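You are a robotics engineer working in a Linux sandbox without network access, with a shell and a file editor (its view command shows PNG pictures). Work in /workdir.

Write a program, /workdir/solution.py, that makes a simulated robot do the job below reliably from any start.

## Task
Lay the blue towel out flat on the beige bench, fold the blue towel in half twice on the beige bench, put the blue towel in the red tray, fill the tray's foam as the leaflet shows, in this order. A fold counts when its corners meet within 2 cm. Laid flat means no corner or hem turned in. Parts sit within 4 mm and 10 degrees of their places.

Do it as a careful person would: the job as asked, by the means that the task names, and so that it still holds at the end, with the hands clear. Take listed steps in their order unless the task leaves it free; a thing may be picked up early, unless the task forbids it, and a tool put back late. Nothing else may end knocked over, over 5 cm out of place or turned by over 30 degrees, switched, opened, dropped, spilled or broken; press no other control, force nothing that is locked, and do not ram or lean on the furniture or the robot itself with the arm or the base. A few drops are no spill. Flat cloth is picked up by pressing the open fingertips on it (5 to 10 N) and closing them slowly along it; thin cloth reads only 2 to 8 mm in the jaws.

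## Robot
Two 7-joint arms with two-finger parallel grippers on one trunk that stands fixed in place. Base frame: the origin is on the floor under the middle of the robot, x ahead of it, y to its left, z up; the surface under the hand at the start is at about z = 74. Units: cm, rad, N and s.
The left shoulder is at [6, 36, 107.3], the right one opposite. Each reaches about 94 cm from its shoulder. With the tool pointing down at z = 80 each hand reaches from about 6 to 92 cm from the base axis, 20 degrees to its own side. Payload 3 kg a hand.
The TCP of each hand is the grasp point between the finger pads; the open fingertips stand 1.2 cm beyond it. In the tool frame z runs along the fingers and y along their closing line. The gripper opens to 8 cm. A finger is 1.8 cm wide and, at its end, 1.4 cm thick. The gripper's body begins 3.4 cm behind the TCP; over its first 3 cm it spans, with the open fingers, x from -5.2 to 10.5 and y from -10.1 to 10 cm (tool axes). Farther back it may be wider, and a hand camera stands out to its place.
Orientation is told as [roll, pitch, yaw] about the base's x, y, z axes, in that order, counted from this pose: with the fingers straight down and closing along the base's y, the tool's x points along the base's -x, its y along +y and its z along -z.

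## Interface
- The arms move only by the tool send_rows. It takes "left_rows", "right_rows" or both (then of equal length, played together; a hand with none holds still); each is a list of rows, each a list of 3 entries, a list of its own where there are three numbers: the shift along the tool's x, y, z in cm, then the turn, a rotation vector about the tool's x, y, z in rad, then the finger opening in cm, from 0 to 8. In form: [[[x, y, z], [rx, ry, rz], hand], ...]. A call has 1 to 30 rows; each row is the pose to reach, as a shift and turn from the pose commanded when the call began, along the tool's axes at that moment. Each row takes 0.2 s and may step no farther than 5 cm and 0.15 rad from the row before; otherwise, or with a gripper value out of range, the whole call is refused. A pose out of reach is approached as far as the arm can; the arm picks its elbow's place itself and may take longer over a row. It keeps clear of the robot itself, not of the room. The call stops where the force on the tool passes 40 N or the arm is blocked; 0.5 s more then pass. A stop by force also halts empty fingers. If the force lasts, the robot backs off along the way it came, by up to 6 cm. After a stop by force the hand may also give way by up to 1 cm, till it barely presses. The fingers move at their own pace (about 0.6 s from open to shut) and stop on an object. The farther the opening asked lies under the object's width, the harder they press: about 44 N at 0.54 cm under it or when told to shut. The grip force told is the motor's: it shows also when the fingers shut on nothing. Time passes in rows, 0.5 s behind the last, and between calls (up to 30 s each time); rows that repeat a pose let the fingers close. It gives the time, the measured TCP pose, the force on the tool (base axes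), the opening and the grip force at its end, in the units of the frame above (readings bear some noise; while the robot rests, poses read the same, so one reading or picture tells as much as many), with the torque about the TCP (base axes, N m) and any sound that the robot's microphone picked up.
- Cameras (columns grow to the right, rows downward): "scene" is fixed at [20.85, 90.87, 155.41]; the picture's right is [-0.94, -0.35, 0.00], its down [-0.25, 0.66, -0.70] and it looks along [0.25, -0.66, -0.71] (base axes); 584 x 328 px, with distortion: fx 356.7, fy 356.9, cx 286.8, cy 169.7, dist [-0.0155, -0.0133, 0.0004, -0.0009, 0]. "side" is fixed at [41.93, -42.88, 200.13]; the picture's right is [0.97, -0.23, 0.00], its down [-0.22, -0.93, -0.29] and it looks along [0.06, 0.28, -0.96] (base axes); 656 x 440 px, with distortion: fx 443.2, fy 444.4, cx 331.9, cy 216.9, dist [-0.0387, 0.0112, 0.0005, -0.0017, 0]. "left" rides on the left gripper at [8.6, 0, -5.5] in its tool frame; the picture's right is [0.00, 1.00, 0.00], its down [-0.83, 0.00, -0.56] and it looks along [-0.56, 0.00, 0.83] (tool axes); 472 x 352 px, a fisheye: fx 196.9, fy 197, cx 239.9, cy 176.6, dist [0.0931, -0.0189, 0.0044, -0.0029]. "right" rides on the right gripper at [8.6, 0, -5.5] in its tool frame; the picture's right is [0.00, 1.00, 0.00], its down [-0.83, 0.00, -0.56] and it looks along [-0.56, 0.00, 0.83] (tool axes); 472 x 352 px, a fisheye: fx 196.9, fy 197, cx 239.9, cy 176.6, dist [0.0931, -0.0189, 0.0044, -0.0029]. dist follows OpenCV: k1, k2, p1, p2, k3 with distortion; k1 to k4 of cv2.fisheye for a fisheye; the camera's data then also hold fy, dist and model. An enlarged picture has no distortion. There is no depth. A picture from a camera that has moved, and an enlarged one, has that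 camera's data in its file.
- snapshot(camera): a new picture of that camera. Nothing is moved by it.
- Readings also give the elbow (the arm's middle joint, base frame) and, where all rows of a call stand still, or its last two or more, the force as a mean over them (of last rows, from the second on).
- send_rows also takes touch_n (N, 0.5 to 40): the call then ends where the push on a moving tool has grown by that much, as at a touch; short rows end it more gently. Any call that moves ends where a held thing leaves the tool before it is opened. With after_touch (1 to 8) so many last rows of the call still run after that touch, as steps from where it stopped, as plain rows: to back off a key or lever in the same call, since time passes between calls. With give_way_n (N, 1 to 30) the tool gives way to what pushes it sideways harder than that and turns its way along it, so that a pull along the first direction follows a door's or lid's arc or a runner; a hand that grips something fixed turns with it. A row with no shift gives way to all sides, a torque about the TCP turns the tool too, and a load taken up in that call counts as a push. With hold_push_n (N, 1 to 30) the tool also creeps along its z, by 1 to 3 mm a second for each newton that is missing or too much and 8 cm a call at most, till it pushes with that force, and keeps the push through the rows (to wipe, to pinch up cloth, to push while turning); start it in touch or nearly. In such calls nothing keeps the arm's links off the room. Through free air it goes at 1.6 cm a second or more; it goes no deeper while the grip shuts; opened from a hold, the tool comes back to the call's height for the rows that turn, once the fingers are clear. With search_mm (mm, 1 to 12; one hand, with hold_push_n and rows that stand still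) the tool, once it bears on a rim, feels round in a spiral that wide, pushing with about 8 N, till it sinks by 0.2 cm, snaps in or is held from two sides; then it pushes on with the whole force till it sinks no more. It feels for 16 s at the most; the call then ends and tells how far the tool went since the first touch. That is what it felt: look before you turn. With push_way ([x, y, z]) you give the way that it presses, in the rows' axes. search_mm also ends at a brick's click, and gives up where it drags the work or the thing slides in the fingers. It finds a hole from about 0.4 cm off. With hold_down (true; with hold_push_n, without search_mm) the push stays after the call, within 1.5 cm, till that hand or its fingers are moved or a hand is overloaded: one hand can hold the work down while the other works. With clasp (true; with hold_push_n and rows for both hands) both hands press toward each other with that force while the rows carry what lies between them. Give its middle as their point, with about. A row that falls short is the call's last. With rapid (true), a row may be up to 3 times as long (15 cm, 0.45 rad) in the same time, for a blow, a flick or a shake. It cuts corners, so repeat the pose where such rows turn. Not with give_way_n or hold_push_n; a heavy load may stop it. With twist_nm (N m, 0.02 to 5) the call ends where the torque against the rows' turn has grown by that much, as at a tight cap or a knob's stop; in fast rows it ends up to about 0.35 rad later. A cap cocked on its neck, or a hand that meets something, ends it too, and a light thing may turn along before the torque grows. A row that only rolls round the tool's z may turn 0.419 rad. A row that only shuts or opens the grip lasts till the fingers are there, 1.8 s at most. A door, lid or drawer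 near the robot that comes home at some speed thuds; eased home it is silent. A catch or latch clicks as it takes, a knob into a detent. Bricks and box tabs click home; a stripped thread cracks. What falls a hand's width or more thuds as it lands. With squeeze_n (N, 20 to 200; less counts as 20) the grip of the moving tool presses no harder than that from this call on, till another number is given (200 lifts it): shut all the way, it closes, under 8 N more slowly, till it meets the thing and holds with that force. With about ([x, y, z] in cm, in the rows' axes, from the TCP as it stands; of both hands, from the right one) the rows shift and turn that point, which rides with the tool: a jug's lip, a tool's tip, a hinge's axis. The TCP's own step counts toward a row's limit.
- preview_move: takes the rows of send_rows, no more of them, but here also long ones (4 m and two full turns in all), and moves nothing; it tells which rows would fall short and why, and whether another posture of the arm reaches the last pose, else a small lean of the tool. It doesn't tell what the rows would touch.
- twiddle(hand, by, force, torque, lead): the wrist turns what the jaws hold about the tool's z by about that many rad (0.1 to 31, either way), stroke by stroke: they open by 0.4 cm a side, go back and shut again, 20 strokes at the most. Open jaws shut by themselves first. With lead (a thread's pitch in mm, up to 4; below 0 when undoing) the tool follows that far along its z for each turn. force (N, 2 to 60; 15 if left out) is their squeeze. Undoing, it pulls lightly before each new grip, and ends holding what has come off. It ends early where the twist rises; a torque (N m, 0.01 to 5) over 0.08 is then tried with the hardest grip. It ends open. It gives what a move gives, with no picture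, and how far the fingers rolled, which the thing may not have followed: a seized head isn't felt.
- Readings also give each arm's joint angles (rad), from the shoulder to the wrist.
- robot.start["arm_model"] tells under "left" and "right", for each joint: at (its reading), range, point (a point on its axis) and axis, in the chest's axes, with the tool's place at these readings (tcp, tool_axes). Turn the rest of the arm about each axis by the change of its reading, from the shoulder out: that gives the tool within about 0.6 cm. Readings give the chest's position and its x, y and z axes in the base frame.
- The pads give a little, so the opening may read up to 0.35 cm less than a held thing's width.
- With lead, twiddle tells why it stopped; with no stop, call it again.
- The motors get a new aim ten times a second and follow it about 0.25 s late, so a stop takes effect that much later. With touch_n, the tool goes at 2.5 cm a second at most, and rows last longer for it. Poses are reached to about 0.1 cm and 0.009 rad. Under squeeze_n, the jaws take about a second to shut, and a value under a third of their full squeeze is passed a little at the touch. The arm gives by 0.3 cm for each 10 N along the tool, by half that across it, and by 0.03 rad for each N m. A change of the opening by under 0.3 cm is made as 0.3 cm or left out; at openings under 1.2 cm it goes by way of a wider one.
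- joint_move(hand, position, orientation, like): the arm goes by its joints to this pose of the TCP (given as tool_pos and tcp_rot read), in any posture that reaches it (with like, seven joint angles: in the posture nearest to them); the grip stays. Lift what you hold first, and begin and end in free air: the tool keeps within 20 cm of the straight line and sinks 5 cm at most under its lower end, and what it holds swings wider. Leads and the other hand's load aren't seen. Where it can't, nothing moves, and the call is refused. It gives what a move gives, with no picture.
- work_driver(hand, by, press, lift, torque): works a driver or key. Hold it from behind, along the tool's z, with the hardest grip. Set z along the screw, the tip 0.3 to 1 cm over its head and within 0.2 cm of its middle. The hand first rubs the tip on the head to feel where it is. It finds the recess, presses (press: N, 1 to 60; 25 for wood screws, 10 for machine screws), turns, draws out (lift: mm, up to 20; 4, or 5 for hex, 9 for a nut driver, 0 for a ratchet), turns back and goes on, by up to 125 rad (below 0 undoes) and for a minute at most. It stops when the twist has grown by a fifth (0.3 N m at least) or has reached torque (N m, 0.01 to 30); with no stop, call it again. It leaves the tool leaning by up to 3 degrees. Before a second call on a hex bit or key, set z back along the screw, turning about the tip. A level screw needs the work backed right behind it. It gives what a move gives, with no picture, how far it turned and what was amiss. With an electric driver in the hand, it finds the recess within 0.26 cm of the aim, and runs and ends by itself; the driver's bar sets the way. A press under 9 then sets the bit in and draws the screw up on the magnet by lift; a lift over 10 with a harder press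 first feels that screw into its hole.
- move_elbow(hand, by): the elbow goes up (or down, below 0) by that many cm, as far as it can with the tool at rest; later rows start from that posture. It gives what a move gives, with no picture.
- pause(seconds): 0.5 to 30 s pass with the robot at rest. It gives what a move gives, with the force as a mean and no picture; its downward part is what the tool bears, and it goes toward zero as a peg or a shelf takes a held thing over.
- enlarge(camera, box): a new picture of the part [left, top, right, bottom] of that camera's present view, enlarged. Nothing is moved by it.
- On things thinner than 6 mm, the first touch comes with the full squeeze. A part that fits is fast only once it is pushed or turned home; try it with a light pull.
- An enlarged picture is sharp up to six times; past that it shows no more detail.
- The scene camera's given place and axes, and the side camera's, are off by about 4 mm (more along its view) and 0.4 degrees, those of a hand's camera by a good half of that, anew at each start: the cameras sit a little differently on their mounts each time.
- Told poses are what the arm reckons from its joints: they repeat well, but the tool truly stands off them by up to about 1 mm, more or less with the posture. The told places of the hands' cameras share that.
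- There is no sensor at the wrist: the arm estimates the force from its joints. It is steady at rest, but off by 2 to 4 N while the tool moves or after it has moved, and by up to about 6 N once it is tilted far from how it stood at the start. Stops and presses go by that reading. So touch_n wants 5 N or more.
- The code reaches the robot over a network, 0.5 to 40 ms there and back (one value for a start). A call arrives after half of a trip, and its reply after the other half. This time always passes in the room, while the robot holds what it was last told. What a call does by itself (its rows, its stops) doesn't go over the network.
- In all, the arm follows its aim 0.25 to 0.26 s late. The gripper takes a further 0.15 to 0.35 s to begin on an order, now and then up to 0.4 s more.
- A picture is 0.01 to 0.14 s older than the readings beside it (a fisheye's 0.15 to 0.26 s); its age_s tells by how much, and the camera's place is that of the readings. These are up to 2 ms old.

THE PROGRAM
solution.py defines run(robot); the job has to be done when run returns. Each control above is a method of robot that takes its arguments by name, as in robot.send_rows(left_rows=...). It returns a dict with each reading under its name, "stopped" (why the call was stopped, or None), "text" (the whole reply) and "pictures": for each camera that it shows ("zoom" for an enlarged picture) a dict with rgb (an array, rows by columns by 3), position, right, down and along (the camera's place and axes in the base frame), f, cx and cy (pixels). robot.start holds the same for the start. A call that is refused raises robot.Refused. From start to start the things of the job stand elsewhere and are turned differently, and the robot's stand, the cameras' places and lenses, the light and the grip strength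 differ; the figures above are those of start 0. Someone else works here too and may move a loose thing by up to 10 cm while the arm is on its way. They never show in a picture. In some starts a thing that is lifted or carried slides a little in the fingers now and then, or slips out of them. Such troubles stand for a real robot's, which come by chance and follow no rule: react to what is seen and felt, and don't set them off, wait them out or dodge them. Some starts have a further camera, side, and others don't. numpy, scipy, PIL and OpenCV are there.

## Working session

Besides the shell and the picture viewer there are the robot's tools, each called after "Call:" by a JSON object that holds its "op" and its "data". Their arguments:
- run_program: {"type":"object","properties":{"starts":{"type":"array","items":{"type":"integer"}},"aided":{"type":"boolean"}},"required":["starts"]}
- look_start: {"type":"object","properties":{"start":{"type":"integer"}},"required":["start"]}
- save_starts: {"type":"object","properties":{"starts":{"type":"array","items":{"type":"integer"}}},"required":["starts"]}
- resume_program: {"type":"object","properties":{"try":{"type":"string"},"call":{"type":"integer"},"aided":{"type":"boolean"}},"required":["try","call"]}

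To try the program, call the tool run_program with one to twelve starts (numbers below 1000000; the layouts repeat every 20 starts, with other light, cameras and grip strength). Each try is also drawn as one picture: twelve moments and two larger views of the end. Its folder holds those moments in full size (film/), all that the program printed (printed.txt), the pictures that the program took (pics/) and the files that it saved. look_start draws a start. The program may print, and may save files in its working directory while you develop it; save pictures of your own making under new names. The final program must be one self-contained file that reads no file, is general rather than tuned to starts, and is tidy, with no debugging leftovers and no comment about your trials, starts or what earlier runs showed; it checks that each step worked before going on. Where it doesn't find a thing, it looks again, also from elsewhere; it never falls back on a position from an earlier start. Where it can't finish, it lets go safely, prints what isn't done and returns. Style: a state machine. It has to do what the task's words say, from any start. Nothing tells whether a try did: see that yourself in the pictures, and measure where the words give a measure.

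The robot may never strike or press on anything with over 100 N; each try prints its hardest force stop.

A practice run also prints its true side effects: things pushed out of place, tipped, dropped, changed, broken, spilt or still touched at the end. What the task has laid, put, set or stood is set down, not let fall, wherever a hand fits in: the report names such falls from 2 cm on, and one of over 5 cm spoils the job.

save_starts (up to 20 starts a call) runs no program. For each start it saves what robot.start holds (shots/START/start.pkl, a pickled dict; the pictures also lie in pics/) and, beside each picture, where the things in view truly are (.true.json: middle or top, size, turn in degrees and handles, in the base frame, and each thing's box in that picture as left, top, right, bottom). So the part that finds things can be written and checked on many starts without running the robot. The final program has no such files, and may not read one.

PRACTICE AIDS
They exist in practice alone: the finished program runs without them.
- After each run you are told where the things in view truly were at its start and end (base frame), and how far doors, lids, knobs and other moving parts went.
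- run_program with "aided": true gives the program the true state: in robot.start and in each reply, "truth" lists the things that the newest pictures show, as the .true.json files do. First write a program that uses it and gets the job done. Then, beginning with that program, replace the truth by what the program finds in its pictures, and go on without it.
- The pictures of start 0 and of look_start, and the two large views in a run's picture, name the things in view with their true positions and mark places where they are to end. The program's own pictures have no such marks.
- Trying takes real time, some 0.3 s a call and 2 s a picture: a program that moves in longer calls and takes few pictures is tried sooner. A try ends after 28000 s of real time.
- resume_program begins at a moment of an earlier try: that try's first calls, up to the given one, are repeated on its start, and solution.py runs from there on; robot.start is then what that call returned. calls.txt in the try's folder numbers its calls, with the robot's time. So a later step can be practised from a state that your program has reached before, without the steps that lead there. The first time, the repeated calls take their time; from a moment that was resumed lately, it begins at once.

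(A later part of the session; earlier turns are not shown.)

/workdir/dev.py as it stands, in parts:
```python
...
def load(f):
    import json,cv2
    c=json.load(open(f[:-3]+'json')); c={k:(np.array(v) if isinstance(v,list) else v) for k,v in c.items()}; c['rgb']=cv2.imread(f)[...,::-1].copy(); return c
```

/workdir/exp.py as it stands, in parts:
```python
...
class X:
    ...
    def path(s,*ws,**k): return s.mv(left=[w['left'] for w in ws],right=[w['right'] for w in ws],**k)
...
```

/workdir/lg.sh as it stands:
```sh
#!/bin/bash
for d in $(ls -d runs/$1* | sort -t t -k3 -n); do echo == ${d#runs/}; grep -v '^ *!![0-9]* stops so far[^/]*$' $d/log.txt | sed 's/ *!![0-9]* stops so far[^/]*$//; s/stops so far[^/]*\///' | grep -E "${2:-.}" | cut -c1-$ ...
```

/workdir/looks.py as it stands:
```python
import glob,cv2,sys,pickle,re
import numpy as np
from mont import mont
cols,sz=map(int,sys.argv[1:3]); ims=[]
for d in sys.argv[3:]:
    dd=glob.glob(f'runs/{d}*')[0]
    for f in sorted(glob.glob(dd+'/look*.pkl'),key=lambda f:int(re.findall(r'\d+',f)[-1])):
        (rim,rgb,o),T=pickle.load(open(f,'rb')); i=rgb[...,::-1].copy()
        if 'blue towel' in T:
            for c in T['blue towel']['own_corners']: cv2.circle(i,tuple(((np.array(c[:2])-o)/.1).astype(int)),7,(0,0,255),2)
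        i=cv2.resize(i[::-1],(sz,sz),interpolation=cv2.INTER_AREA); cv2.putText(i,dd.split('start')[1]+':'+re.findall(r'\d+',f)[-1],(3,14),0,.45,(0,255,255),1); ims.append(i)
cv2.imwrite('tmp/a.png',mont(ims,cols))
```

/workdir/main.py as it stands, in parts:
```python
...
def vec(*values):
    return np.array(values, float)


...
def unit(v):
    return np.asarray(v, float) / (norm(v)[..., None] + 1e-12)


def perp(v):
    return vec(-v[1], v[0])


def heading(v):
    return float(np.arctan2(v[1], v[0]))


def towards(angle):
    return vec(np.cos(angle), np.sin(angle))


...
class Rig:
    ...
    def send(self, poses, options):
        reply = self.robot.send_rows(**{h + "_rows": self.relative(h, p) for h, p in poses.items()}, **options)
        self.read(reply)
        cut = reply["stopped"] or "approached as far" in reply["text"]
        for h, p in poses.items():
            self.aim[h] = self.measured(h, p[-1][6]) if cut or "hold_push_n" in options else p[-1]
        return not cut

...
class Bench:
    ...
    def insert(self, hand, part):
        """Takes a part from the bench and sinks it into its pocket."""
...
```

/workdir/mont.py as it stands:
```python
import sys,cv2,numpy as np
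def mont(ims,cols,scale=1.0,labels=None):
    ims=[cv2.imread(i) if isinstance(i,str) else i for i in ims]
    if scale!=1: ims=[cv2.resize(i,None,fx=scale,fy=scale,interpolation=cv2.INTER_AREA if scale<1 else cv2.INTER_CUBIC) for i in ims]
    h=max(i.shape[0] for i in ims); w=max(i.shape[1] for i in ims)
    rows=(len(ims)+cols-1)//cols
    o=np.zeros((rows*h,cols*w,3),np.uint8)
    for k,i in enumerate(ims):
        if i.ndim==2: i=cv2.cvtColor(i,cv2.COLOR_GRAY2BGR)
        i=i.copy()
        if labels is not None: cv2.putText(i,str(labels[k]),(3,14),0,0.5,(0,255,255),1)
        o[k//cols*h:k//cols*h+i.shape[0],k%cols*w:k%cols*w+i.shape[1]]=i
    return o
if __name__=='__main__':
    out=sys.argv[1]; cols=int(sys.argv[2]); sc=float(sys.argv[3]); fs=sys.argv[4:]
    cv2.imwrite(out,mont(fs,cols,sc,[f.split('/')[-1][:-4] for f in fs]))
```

```bash
cd /workdir; cp -r src tmp/src_093; ./lg.sh 093_start308 . 150 | sed -n '78,400p' | grep -v 'limit at 4' | head -70; ./lg.sh 093_start311 . 150 | grep -v 'limit at 4' | head -62; python looks.py 5 320 093_start304 093_start317 093_start311
```

```text
 lifted [0.15, 0.3]
  span 24.5 [ 4  7 18]
  far left 0  far right 0
>> assess @202 t360
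[look0] #205 t366/1124 (6.5 23.6 0.1) (19.1 9.5 0.1) (10.5 7.1 0.5) (5.2 20.2 0.1) 0.27 top 4.6 
   neat False [16.08 16.21] area 299 fill 1.149 gap 2.7 groove 5.9 4.0 c [ 7.87 -6.39] -0.42
>> shake_out @205 t366
  tip left [ 6.2  9.7  1.1 -1.   0.   0. ]
  press [(0.22, 6)] lifted [0.13]
>> assess @216 t401
[look0] #219 t408/1298 (4.0 -1.9 0.8) (20.5 25.1 2.1) (26.9 28.7 0.1) (14.9 12.9 0.1) 0.36 top 2.9 
   neat False [11.25 33.83] area 383 fill 1.008 gap 3.8 groove 12.0 9.9 c [18.96 -1.24] -0.51
>> spread @219 t408
  hem 3.1 [array([21.9, 11. ,  1.1, -2.1,  0. , -0. ]), array([  7.4, -13.8,   1.1,   0.8,  -0. ,   0. ])]
 lifted [0.27, 0.23]
  span 30.0 [2 3 1 2 1 1 2 2]
  far left 56  far right 47
>> assess @244 t439
[look0] #249 t446/1490 (3.3 -4.3 0.1) (4.0 26.6 4.2) (7.7 35.6 0.1) (24.9 15.5 0.1) 0.49 top 4.2 
   neat False [21.46 22.22] area 534 fill 1.120 gap 7.8 groove 14.9 13.5 c [10.24  3.11] -0.78
>> spread @249 t446
  hem 3.4 [array([23.6,  2.8,  1.1, -2.3,  0. , -0. ]), array([  5.7, -15. ,   1.1,   1.9,  -0. ,  -0. ])]
 lifted [0.27, 0.23]
  span 27.0 [ 0  1  0  4 12]
  far left 408  far right 374
>> assess @275 t482
[look0] #278 t489/1691 (-2.8 -0.5 -9.4) (22.4 -2.9 0.1) (23.2 30.6 0.7) (-4.2 28.5 -7.7) 0.76 top 1.3 
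   neat False [24.73 32.61] area 804 fill 0.998 gap 0.8 groove 0.0 0.0 c [10.84  2.12] -0.02
>> draw_out @278 t489
  press [(0.2, 9), (0.23, 7)] drawn [array([-2.2,  1. ,  6.9]), array([-4.3, -0.9,  4.3])] -14.30556517224285
>> assess @282 t500
[look0] #285 t505/1733 (1.4 -4.5 0.2) (34.9 -4.7 0.1) (34.9 28.8 0.3) (1.8 27.7 1.8) 1.0 top 1.8 
   neat True [33.58 33.18] area 1113 fill 0.999 gap 0.5 groove 0.0 0.0 c [17.78 -0.01] 0.00
>> fold_once @285 t505
  place [1.2 1.2 1.8 3.8]
 lifted [0.25, 0.25]
  span 31.4 [0 2 1 6]
[look1] #306 t553/1940 (-2.9 7.4 -1.0) (-3.1 6.9 -0.9) (29.2 -1.6 0.4) (28.0 1.0 0.1) 0.51 top 1.5 meet 2.9
   neat True [33.72 16.86] area 567 fill 0.997 gap 1.2 groove 0.0 0.0 c [14.65 -1.77] -0.25
>> fold_twice @306 t553
  jut 2.06 edge -1.03
  press [(0.33, 4), (0.23, 6)]  press [(0.23, 3)]  !!317 stopped in row 11 (left hand): the held thing left the tool
 shut [0.21, 0.29] lifted [0.21, 0.23]
  corner [0.02 0.57]
  !!324 right hand: row 4 (row 4: joint 3, 6 at its end; short by 0.6 cm and 0.017 rad)
  !!325 right hand: row 1 (row 1: joint 3, 6 at its end; short by 2.0 cm and 0.017 rad)
Setback in 'fold_twice': a move was cut short
  !!329 right hand: row 1 (row 1: joint 3, 6 at its end; short by 2.1 cm and 0.0 rad)
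>> make_room @329 t610
  !!332 right hand: row 1 (row 1: joint 3, 6 at its end; short by 3.2 cm and 0.0 rad)
>> assess @333 t617
[look0] #336 t623/2205 (16.7 13.7 1.2) (28.2 -0.2 1.5) (28.8 -1.1 0.6) (28.0 1.1 0.1) 0.27 top 4.0 meet 1.3
   neat False [16.67 17.06] area 283 fill 0.995 gap 0.7 groove 13.0 11.4 c [22.75 -3.43] -0.22
>> shake_out @336 t623
  tip left [19.   4.2  1.1 -1.   0.   0. ]
  press [(0.18, 5)] lifted [0.21]
>> assess @347 t651
[look0] #350 t658/2355 (18.2 5.5 0.1) (20.0 8.8 0.1) (21.0 11.5 0.1) (11.0 11.7 1.1) 0.24 top 6.2 meet 3.7
   neat False [15.42 17.27] area 269 fill 1.011 gap 3.9 groove 8.8 6.8 c [12.71 -8.87] -0.18
>> spread @350 t658
  hem 2.7 [array([20.6, -2.9,  1.3, -1.4, -0.2, -0. ]), array([  8.7, -16.7,   1.3,   1.7,  -0.2,  -0. ])]
  press [(0.44, 10), (0.39, 16)] lifted [0.19, 0.27]
  span 27.0 [ 2  1  3  7 11]
  far left 27  far right 26
>> assess @369 t697
[look0] #372 t704/2588 (19.0 -0.8 0.1) (24.1 6.2 0.1) (5.2 26.6 0.1) (15.4 9.5 0.7) 0.37 top 3.7 
   neat False [16.96 23.39] area 411 fill 1.037 gap 6.0 groove 9.8 7.7 c [10.24 -4.5 ] 0.87
Giving up on 'spread'.
>> tidy @372 t704
Not done: lay the towel flat; fold it twice; put it in the tray; fill the foam; put the tray back
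== 093_start311
>> survey @0 t0
>> clear @8 t9
take l thr 3.0 [33.4  8.5 77.8 -0.7  0.   0. ] -0.3 set -0.04 2.19
>> make_room @24 t34
>> assess @39 t59
[look0] #42 t64/109 (27.1 18.3 0.1) (31.0 12.1 1.5) (21.8 6.7 0.1) (15.8 29.5 0.1) 0.31 top 5.7 
   neat False [19.21 17.15] area 340 fill 1.033 gap 2.0 groove 14.9 13.5 c [20.77  6.29] -0.22
>> spread @42 t64
  hem 3.2 [array([17. , 15.4,  1.1, -2.2,  0. , -0. ]), array([21.3, -3. ,  1.1,  1.2, -0. ,  0. ])]
  press [(0.26, 7), (0.25, 6)] lifted [0.24, 0.24]
  span 29.0 [-2  0  1  0  1  2 12]
  far left 356  far right 199
>> assess @62 t100
[look0] #65 t104/266 (24.1 30.6 0.4) (26.5 -2.5 0.1) (-1.7 -4.8 -5.5) (-1.2 27.9 -7.5) 0.83 top 0.6 
   neat False [26.5  32.81] area 870 fill 1.001 gap 1.1 groove 0.0 0.0 c [12.19  1.12] 0.06
>> draw_out @65 t104
  press [(0.19, 5), (0.19, 6)] drawn [array([-2.6, -0.4,  4.1]), array([-3.8,  0.9,  7.9])] -14.40737913510307
>> assess @69 t115
[look0] #72 t120/301 (35.2 28.7 0.3) (35.6 -4.4 0.1) (1.6 -5.0 0.1) (1.8 28.6 0.1) 1.0 top 0.6 
   neat True [33.24 33.21] area 1103 fill 0.999 gap 0.5 groove 0.0 0.0 c [18.51 -0.17] -0.00
>> fold_once @72 t120
  place [ 3.9  2.3 13.6  2.1]
 lifted [0.24, 0.16]
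  span 31.4 [ 0 -1 -1  3]
[look1] #94 t167/485 (-3.5 22.1 -0.5) (28.3 15.5 0.1) (28.8 10.7 0.1) (-2.6 21.4 0.2) 0.5 top 2.0 meet 4.8
   neat False [33.55 16.24] area 537 fill 0.986 gap 2.2 groove 0.0 0.0 c [15.4  11.63] -0.35
Setback in 'fold_once': the first fold is not neat
>> make_room @98 t171
>> assess @103 t178
[look0] #106 t183/505 (-3.5 22.1 -0.5) (28.3 15.5 0.1) (28.8 10.7 0.1) (-2.6 21.4 0.2) 0.5 top 2.0 meet 4.8
   neat False [33.48 16.21] area 535 fill 0.986 gap 2.2 groove 0.0 0.0 c [15.38 11.58] -0.35
>> spread @106 t183
  hem 2.5 [array([ 4.3, 23. ,  1.1, -1.9,  0. , -0. ]), array([31.4, 10.7,  1.1,  1.9, -0. , -0. ])]
  press [(0.3, 10), (0.34, 7)] lifted [0.68, 0.24]
  span 29.0 [2 0 1 0 2 2 9]
  far left 0  far right 0
>> assess @127 t224
[look0] #130 t230/676 (7.8 29.5 0.1) (20.6 -0.6 1.0) (13.2 -6.7 0.9) (8.2 25.3 0.1) 0.44 top 3.8 
   neat False [15.27 29.05] area 472 fill 1.064 gap 2.9 groove 16.1 14.8 c [10.33 -1.72] 0.27
>> spread @130 t230
  hem 4.0 [array([ 8.5, 14.7,  1.1, -0.9,  0. ,  0. ]), array([ 19.6, -11. ,   1.1,   1.7,  -0. ,  -0. ])]
  press [(0.32, 8), (0.24, 4)] lifted [0.24, 0.19]
  span 30.0 [ 0  1 -1  0  1  1  1  2]
  far left 333  far right 331
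>> assess @151 t266
[look0] #154 t273/833 (-3.0 28.8 -5.8) (-1.2 -4.8 -6.7) (25.3 -6.0 0.5) (26.0 27.5 1.0) 0.85 top 1.0 
   neat False [26.78 33.14] area 890 fill 1.003 gap 0.4 groove 0.0 0.0 c [12.46 -0.77] -0.03
>> draw_out @154 t273
  press [(0.18, 5), (0.22, 6)] drawn [array([-3.6,  0.2,  6.1]), array([-2.8, -1.7,  6.1])] -13.5
>> assess @158 t283
[look0] #161 t288/873 (1.8 28.8 0.8) (1.8 -4.8 0.1) (35.5 -4.9 0.6) (35.3 28.6 0.9) 1.0 top 0.9 
   neat True [33.47 33.17] area 1114 fill 1.004 gap 0.3 groove 0.0 0.0 c [18.49 -0.06] 0.00
>> fold_once @161 t288
  place [ 3.9  2.3 13.6  2.1]
 lifted [0.24, 0.0]
 lifted [0.24]
  span 31.4 [0 0 0 5]
[look1] #197 t346/1082 (-3.3 21.8 -0.4) (28.2 9.9 0.1) (28.4 10.0 0.1) (-3.0 22.5 -0.5) 0.52 top 1.2 meet 0.8
   neat True [33.48 16.78] area 562 fill 1.000 gap 0.5 groove 0.0 0.0 c [15.42 11.48] -0.36
>> fold_twice @197 t346
  jut 2.15 edge -0.61
```

View /workdir/tmp/a.png

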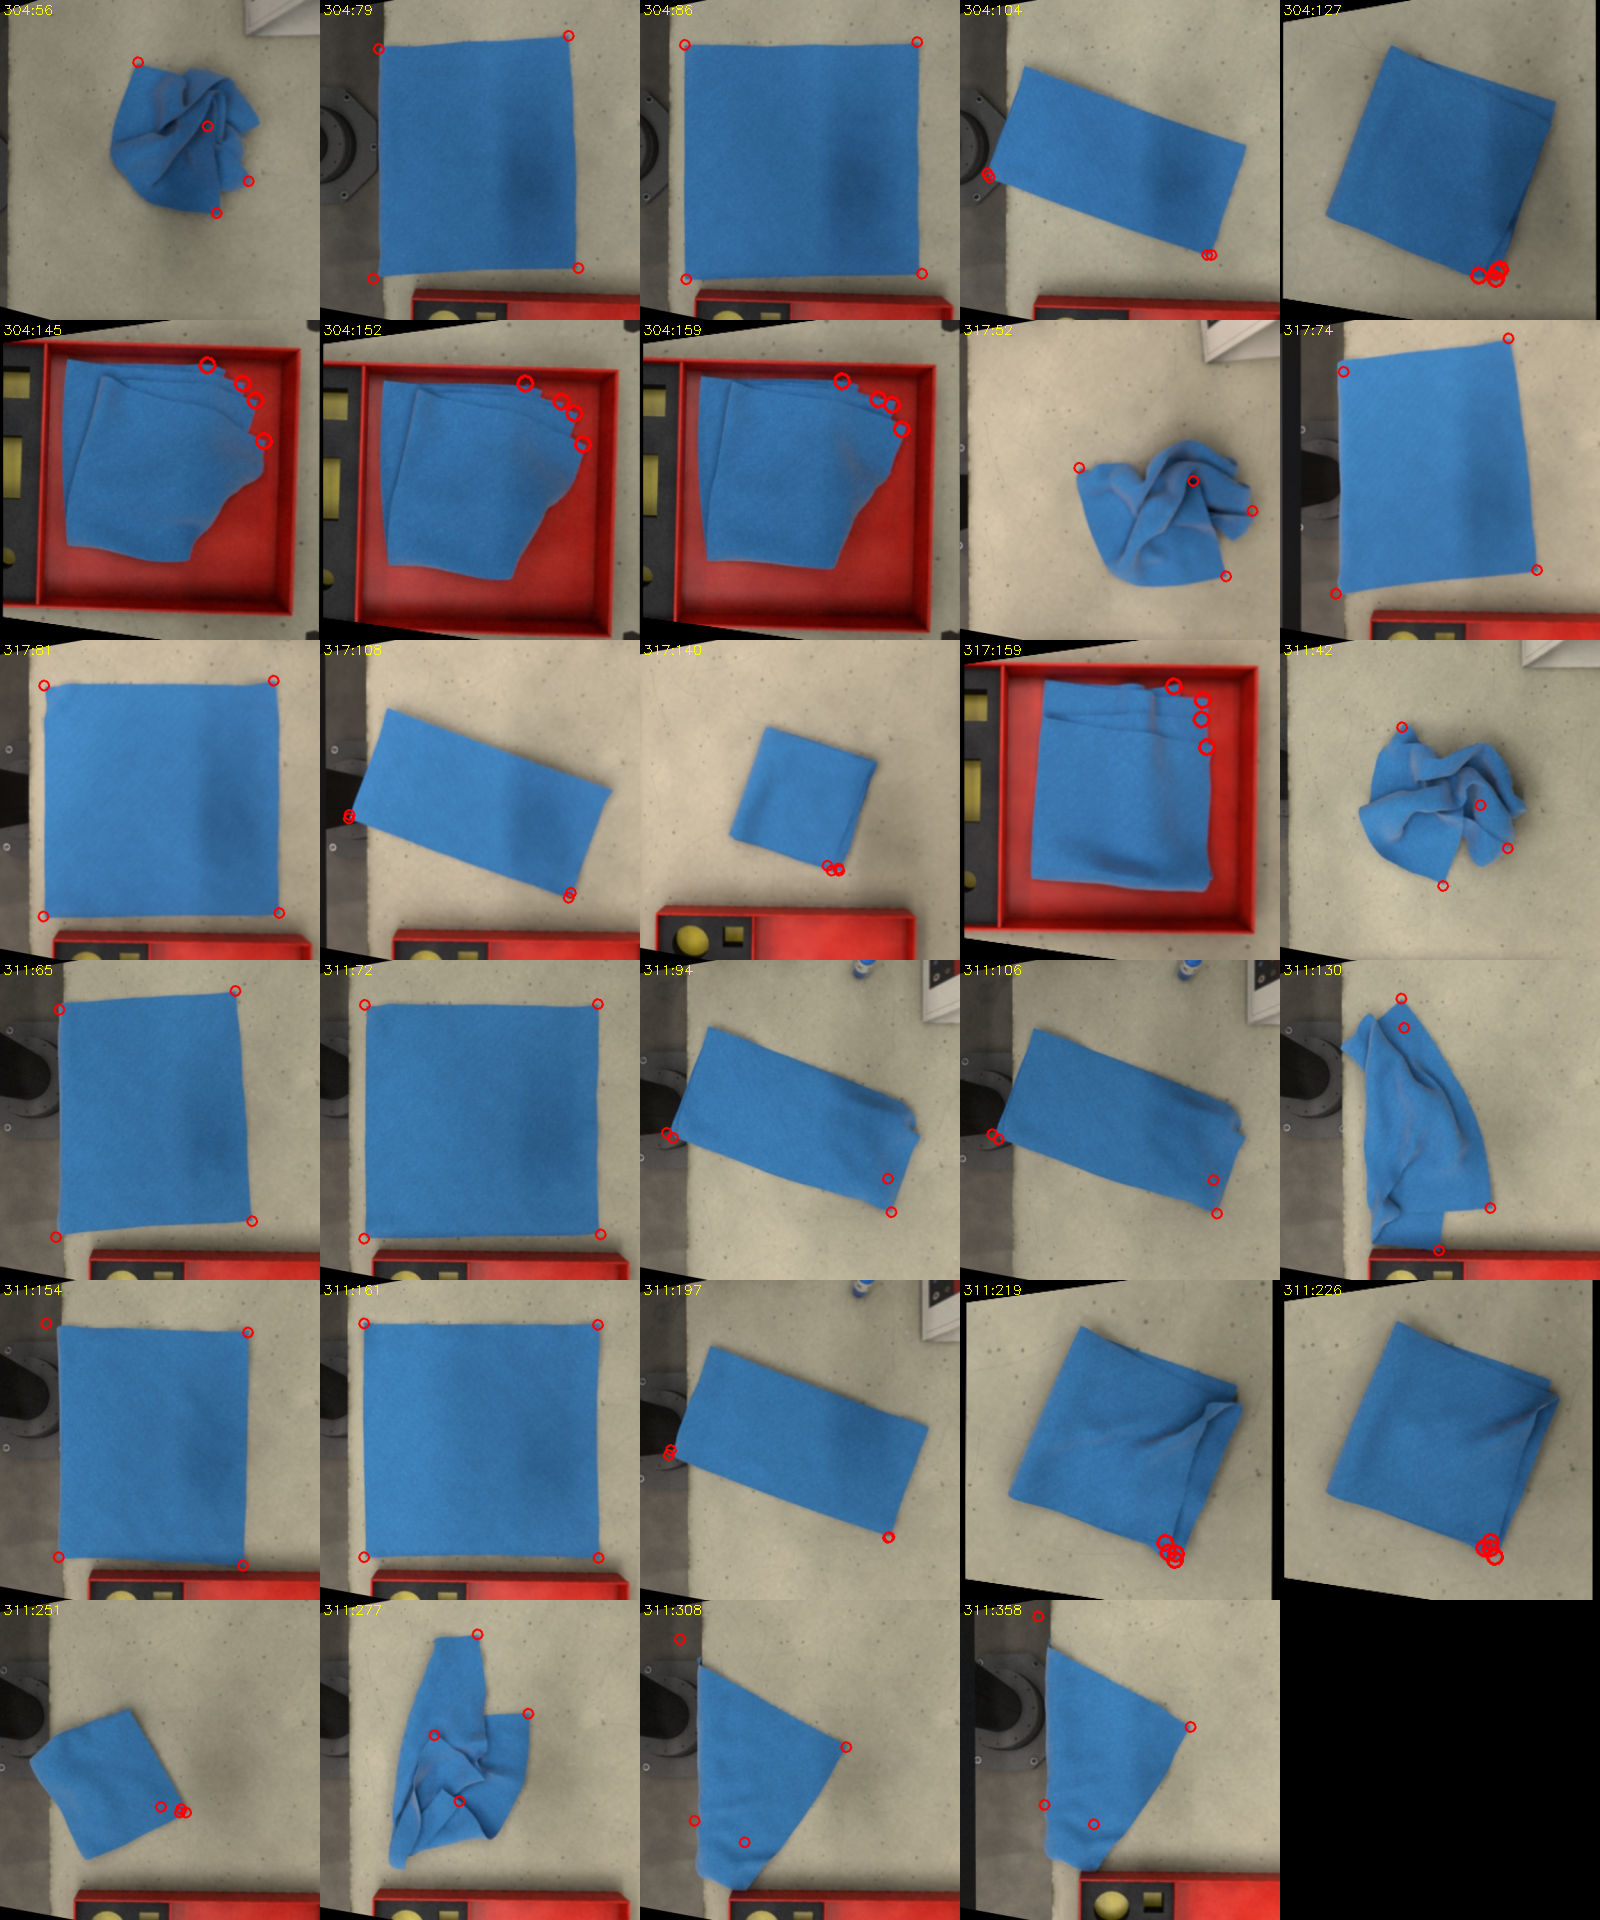

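```bash
cd /workdir; f(){ sed -n "$2" runs/$1/calls.log | sed -E 's/ q\[[^]]*\]//g; s/send_rows//' | cut -c1-${3:-150}; }; echo 304; f 093_start304 '131,142p'; echo 317; f 093_start317 '146,156p'; echo 311; f 093_start311 '231,241p'; for r in 075 085 093; do grep -hE -A4 '^  jut' runs/$r*/log.txt | grep -vE '^\[(lifted|arc|down)' | sed -E 's/ *!![0-9]* stopped[^:]*: (the held thing left the tool)?/ !/' | tr '\n' ' ' | sed 's/  jut/\njut/g' | cut -c1-210; echo; done; diff <(sed -n '/def take_end/,/def far_corner/p' tmp/src_085/4_towel.py) /dev/null | cut -c3-; sed -n '/^def pinning/,/^class Towel/p' tmp/src_085/4_towel.py
```

```text
304
131   t263.8 |l14 [75.13,-4.71,78.56] [0.04,-0.46,-1.93] w1.99 g0.1 F[1.4,0.4,1.9] |r14 [61.71,-6.14,78.13] [-0.06,-0.0,1.23] w5.07 g0.1 F[0.1,-0.6,0.
132   t265.0 |l1 [75.07,-4.63,76.38] [0.04,-0.46,-1.93] w1.99 g0.0 F[1.3,-2.4,3.3] |r1 [61.72,-6.06,76.0] [-0.05,0.0,1.23] w5.07 g0.0 F[0.0,0.3,0.4]
133   t266.6 |l5 [75.14,-4.72,75.9] [0.04,-0.46,-1.93] w2.0 g1.0 F[-0.2,2.4,9.0] |r5 [61.71,-6.08,75.44] [-0.05,-0.0,1.23] w5.05 g0.1 F[-1.5,-2.4,10.0
134  squeeze_n=200 t273.0 |l20 [75.16,-4.71,75.95] [0.04,-0.46,-1.93] w1.97 g0.1 F[1.2,1.2,2.5] |r20 [63.0,-6.46,75.52] [-0.11,-0.0,1.23] w1.53 g2.0 F
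135  squeeze_n=200 t280.0 |l6 [75.18,-4.69,75.89] [0.04,-0.46,-1.93] w1.99 g0.0 F[-0.9,1.3,10.3] |r6 [63.44,-6.61,75.51] [-0.18,0.0,1.23] w0.48 g4.2 F
136   t280.7 |l1 [75.09,-4.63,79.35] [0.04,-0.45,-1.93] w1.99 g0.2 F[0.8,-1.4,0.3]
137   t284.0 |l13 [55.03,32.5,107.91] [-0.0,0.0,-0.9] w7.99 g0.1 F[1.0,-0.1,0.8]
138   t285.5 |r5 [66.41,-7.75,78.43] [-0.19,-0.0,1.23] w0.22 g26.1 F[-0.1,0.6,-1.6]
139   t292.1 |r30 [73.03,-39.54,80.11] [0.0,0.0,3.09] w0.22 g26.2 F[0.8,0.6,0.3]
140   t293.2 |r3 [72.93,-42.09,77.6] [0.0,0.0,3.09] w0.22 g26.0 F[-0.3,1.2,-0.2]
141   t294.5 |r4 [72.88,-42.05,76.61] [0.0,0.0,3.09] w0.22 g25.9 F[0.3,-0.6,0.3]
142   t297.5 |r9 [72.8,-43.61,76.6] [0.0,0.0,3.09] w3.12 g0.7 F[1.3,0.4,0.2]
317
146   t273.8 |l5 [55.91,-0.15,75.89] [0.0,-0.44,-1.89] w1.96 g0.1 F[-1.8,4.5,13.6] |r5 [42.65,-2.1,75.45] [-0.05,0.0,1.26] w5.09 g0.0 F[-0.3,-2.7,10.7
147  squeeze_n=200 t277.6 |l20 [55.91,-0.14,75.98] [0.01,-0.44,-1.89] w2.0 g0.0 F[0.3,2.0,3.1] |r20 [44.02,-2.46,75.48] [-0.1,-0.0,1.26] w2.29 g0.4 F[
148  squeeze_n=200 t280.7 |l8 [55.94,-0.25,75.88] [0.0,-0.45,-1.89] w1.97 g0.1 F[-0.9,5.7,12.3] |r8 [44.34,-2.45,75.58] [-0.18,-0.0,1.26] w1.4 g21.6 F
149   t281.4 |l1 [55.86,-0.27,79.27] [-0.0,-0.45,-1.89] w2.02 g0.1 F[1.5,1.5,-2.4]
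150   t284.6 |l12 [46.06,37.58,107.91] [-0.0,-0.0,-0.91] w8.0 g0.2 F[0.4,0.5,-1.4]
151   t285.3 |r1 [44.41,-2.48,75.6] [-0.18,-0.0,1.26] w1.39 g20.9 F[-8.2,1.5,12.4]
152   t286.9 |r5 [47.43,-3.59,78.54] [-0.19,-0.0,1.25] w1.37 g20.5 F[-0.7,0.1,-1.0]
153   t293.4 |r30 [53.17,-34.98,79.27] [-0.0,0.0,3.08] w1.18 g17.3 F[0.5,0.2,0.0]
154   t294.4 |r2 [53.05,-36.72,77.56] [-0.0,0.0,3.09] w1.18 g17.4 F[0.2,0.6,-0.1]
155   t295.7 |r4 [53.1,-36.7,76.6] [0.0,0.0,3.09] w1.18 g17.3 F[-0.3,0.2,1.5]
156   t298.7 |r9 [53.1,-38.27,76.56] [-0.0,0.0,3.09] w3.08 g0.3 F[-0.7,1.6,-1.5]
311
231   t416.0 |l1 [61.68,-3.95,76.47] [0.0,-0.46,-1.93] w1.97 g0.1 F[0.5,0.8,2.2] |r1 [48.08,-5.02,76.01] [-0.06,0.0,1.21] w5.1 g0.0 F[-0.2,0.4,-0.5]
232   t417.5 |l5 [61.73,-3.96,75.89] [0.0,-0.46,-1.93] w1.94 g0.0 F[-0.5,1.6,8.8] |r5 [48.05,-5.01,75.45] [-0.05,-0.0,1.21] w5.1 g0.0 F[-1.0,-2.2,7.4]
233  squeeze_n=200 t428.1 |l20 [61.73,-3.97,75.89] [0.01,-0.45,-1.93] w1.94 g0.1 F[0.1,1.6,8.3] |r20 [49.91,-5.61,75.58] [-0.18,-0.0,1.21] w0.7 g10.3 
234   t428.8 |l1 [61.68,-3.91,79.55] [0.0,-0.45,-1.93] w1.97 g0.0 F[0.3,-0.6,1.0]
235   t431.7 |l12 [45.89,22.68,107.98] [0.0,-0.01,-0.9] w7.99 g0.1 F[0.0,0.5,0.4]
236   t432.4 |r1 [49.91,-5.61,75.59] [-0.19,-0.0,1.22] w0.7 g10.3 F[-6.8,-1.5,11.1]
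237   t434.4 |r5 [52.68,-6.72,78.5] [-0.19,-0.0,1.21] w0.35 g39.9 F[-0.8,-0.5,0.1]
238   t441.0 |r30 [58.19,-40.01,81.27] [-0.0,0.0,-3.09] w0.32 g39.9 F[-0.3,0.5,-0.4]
239   t442.5 |r9 [58.08,-47.5,81.32] [0.01,-0.0,3.14] w0.32 g40.0 F[-0.8,-0.4,-0.6] !! right hand out of reach,approached as far as the arm can: row 5
240   t446.0 |r15 [36.11,-15.53,78.5] [0.01,-0.01,-3.14] w0.32 g40.0 F[0.5,-0.5,-0.8]
241   t447.1 |l3 [45.89,22.64,107.99] [0.0,-0.0,-0.9] w7.99 g0.0 F[-2.7,0.4,0.7]

jut 2.53 edge -1.02   aside 7.0 [-0.23  0.09]  press [(0.32, 3), (0.22, 6)][pinned] #121 t216/577 (28.0 -2.1 1.1) (-3.5 9.2 0.0) (-3.3 9.8 -0.3) (28.2 -1.7 0.6) 0.51 top 1.4 meet 0.6 [3. 5.][narrow] #123 t228/6
jut 2.08 edge -0.34   aside 7.0 [-0.22  0.12]  press [(0.37, 6), (0.18, 6)][pinned] #130 t254/743 (-3.1 24.0 0.1) (26.5 7.6 0.1) (26.5 7.6 0.2) (-2.9 23.4 0.4) 0.52 top 1.1 meet 0.6 [ 6. 11.][narrow] #132 t260/
jut 2.02 edge -0.27   aside 7.0 [-0.24  0.08]  press [(0.34, 10), (0.23, 5)][pinned] #135 t252/677 (-3.2 14.3 -0.3) (28.2 2.3 0.1) (28.1 2.3 0.3) (-2.9 14.0 -0.1) 0.52 top 1.2 meet 0.5 [10.  7.][narrow] #137 t2
jut 2.44 edge -1.04   aside 7.0 [-0.23  0.09]  press [(0.35, 7), (0.19, 7)][pinned] #104 t189/541 (-3.7 14.6 -0.3) (27.8 2.4 0.1) (28.0 2.2 0.2) (-3.2 14.2 0.0) 0.52 top 0.7 meet 0.6  ! [8. 8.][narrow] #107 t19


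jut 2.01 edge -0.78   aside 6 7.0 [-0.23  0.09]  press [(0.32, 7), (0.24, 7)] !   press [(0.28, 8)] shut [0.2, 0.39] lifted [0.2, 0.27]   corner [-0.11  0.04] -- 
jut 2.37 edge -0.79   aside 6 7.0 [-0.24  0.08]  press [(0.35, 7), (0.23, 6)]  press [(0.27, 11)] shut [0.63, 0.36] lifted [0.2, 0.26]   corner [0.39 0.48] -- 
jut 2.15 edge -0.70   aside 6 7.0 [-0.23  0.09]  press [(0.26, 9), (0.21, 4)]  press [(0.27, 8)] shut [0.22, 0.43] lifted [0.22, 0.29]   corner [-0.46 -0.25] -- 
jut 1.18 edge 0.09   aside 6 7.0 [-0.24  0.08]  press [(0.36, 5), (0.23, 6)] ! limit at 40 N   press [(0.27, 11)] ! limit at 40 N  !  shut [0.29, 0.34] lifted [0.29, 0.29] 


jut 3.10 edge -0.60   press [(0.4, 3), (0.17, 4)]  press [(0.27, 6)] shut [0.24, 0.24] lifted [0.17, 0.24]   corner [-0.23  0.04] [look2] #216 t449/1413 (25.4 -3.3 2.8) (19.0 11.3 3.3) (28.0 -2.2 0.5) (27.2 -3.
jut 2.73 edge -0.89   press [(0.46, 9), (0.24, 7)] !   press [(0.27, 8)] !  !  shut [0.36, 0.36] lifted [0.2, 0.27] -- 
jut 2.43 edge -1.13   press [(0.33, 7), (0.17, 10)] !  ! limit at 40 N   press [(0.23, 8)] ! limit at 40 N  shut [0.34, 0.29] lifted [0.17, 0.21] -- 
jut 2.06 edge -1.03   press [(0.33, 4), (0.23, 6)]  press [(0.23, 3)] !  shut [0.21, 0.29] lifted [0.21, 0.23]   corner [0.02 0.57]   !!324 right hand: row 4 (row 4: joint 3, 6 at its end; short by 0.6 cm and 0
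jut 2.15 edge -0.61   press [(0.32, 10), (0.15, 7)] !   press [(0.25, 9)] !  shut [0.22, 0.35] lifted [0.22, 0.3]   corner [-0.16 -0.07] -- 
jut 2.54 edge -1.00   press [(0.32, 8), (0.22, 6)]  press [(0.26, 8)] !  shut [0.02, 0.36] lifted [0.02, 0.34] Setback in 'fold_twice': a hand missed the towel's end >> make_room @125 t240 -- 
jut 2.45 edge -1.10   press [(0.3, 8), (0.2, 6)]  press [(0.25, 11)] ! limit at 40 N  shut [0.59, 0.23] lifted [0.25, 0.23]   corner [ 0.12 -0.32] [look2] #228 t442/1389 (26.8 -1.7 0.1) (27.9 -0.9 0.1) (28.5 -0
jut 2.64 edge -0.77   press [(0.34, 10), (0.22, 8)]  press [(0.25, 10)] !  !  shut [0.55, 0.32] lifted [0.22, 0.31]   corner [0.23 0.73] 

def pinning(hand, pin, turn, tilt, gap):
    """The waypoint, one of a pair abreast, at which the far finger's tip rests on a point; tilt lowers the near finger."""
    u = towards(turn)
    yaw, lean = ABREAST[hand] + turn, leaning(SIGN[hand] * perp(u), SPLAY) + leaning(-u, tilt)
    place = pin - frame(yaw, lean) @ vec(0.9, SIGN[hand] * gap / 2, 1.2)
    return way(place, place[2], yaw, lean, gap)


class Towel:
```

```bash
cd /workdir; cat > tmp/t.py <<'E'
import sys; sys.path.insert(0,'/workdir')
from main import *
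import pickle
np.set_printoptions(precision=1,suppress=True,linewidth=200)
m=pickle.load(open('/workdir/shots/0/start.pkl','rb'))['arm_model']['right']
print([j['range'] for j in m['joints']] if 'joints' in m else m)
import matplotlib
E
python tmp/t.py 2>&1 | cut -c1-900 | head; cat > tmp/t.py <<'E'
import sys; sys.path.insert(0,'/workdir')
from main import *
np.set_printoptions(precision=1,suppress=True,linewidth=200)
img=np.full((700,1500,3),255,np.uint8)
for n,(start,h1,a1,h2,a2,run,aend) in enumerate([((18.5,30),10,1.0,12,-0.6,20,0.2),((18.5,30),12,1.1,10,-0.5,24,0.12),((19.5,41),12,1.1,10,-0.5,24,0.12)]):
  start=vec(*start); d=towards(-1.135); goal=vec(27,-7); back=towards(3*np.pi/4); end=goal-back*9.9
  entry=end+towards(heading(back)+aend)*run
  H=start,start+towards(heading(-d)+a1)*h1,entry+towards(heading(back)+a2)*h2,entry
  t=np.linspace(0,1,20)[1:,None]; curve=sum(k*t**i*(1-t)**(3-i)*h for i,(k,h) in enumerate(zip((1,3,3,1),H)))
  P=lambda p:(int(n*500+(p[0]+8)*8),int(700-(p[1]+25)*8))
  cv2.rectangle(img,P((3.4,-18.2)),P((37.6,4.2)),(0,0,255)); cv2.line(img,P((16.5,-18)),P((16.5,4)),(0,0,255)); cv2.line(img,P((0,-25)),P((0,60)),(0,0,0))
  for L in (15,9):
    tail=start+d*L; out=[]
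    for i,xy in enumerate((*curve,*np.linspace(entry,end,13)[1:])):
      tail=xy+unit(tail-xy)*L; e=unit(tail-xy); out.append(int(np.degrees(heading(e))))
      if L==15 and i%5==0: cv2.polylines(img,[np.array([P(xy-e*1.9+q) for q in (0*e,(e+perp(e))*11.8,e*23.6,(e-perp(e))*11.8)])],True,(255,i*8,0))
      cv2.circle(img,P(xy),2,(0,0,0),-1)
    print(n,L,out[::3])
cv2.imwrite('tmp/a.png',img)
E
python tmp/t.py
```

```text
{'at': [0.29514, -0.05271, 0.07837, 2.3534, 0.00576, 0.8409, 0.37018], 'range': [[-2.86234, 2.86234], [-1.72788, 1.72788], [-2.86234, 2.86234], [0.10472, 3.03687], [-2.86234, 2.86234], [-0.57596, 3.12414], [-3.64774, 2.07694]], 'point': [[6.0, -36.0, 0.0], [6.0, -36.0, 0.0], [4.41, -36.48, 31.56], [12.08, -33.48, 31.99], [43.87, -21.11, 12.52], [43.87, -21.11, 12.52], [52.08, -17.93, 1.82]], 'axis': [[0.0, 0.0, 1.0], [-0.2909, 0.9568, 0.0], [-0.0504, -0.0153, 0.9986], [-0.3647, 0.9311, -0.0041], [0.6948, 0.2692, -0.667], [-0.3611, 0.9325, 0.0002], [-0.0002, 0.0001, -1.0]], 'slides': [False, False, False, False, False, False, False], 'tcp': [52.07, -17.93, -8.18], 'tool_axes': [[-1.0, 0.0008, 0.0002], [0.0008, 1.0, 0.0001], [-0.0002, 0.0001, -1.0]]}
Traceback (most recent call last):
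  File "/workdir/tmp/t.py", line 7, in <module>
    import matplotlib
ModuleNotFoundError: No module named 'matplotlib'
0 15 [-60, -46, -30, -8, 18, 43, 61, 79, 95, 108, 118]
0 9 [-57, -35, -5, 32, 63, 82, 91, 112, 125, 133, 138]
1 15 [-59, -43, -26, -5, 18, 40, 57, 78, 96, 109, 119]
1 9 [-55, -30, -1, 30, 59, 79, 90, 112, 125, 133, 137]
2 15 [-58, -39, -14, 15, 44, 64, 76, 94, 108, 118, 125]
2 9 [-55, -23, 15, 52, 76, 88, 95, 115, 127, 133, 137]
```

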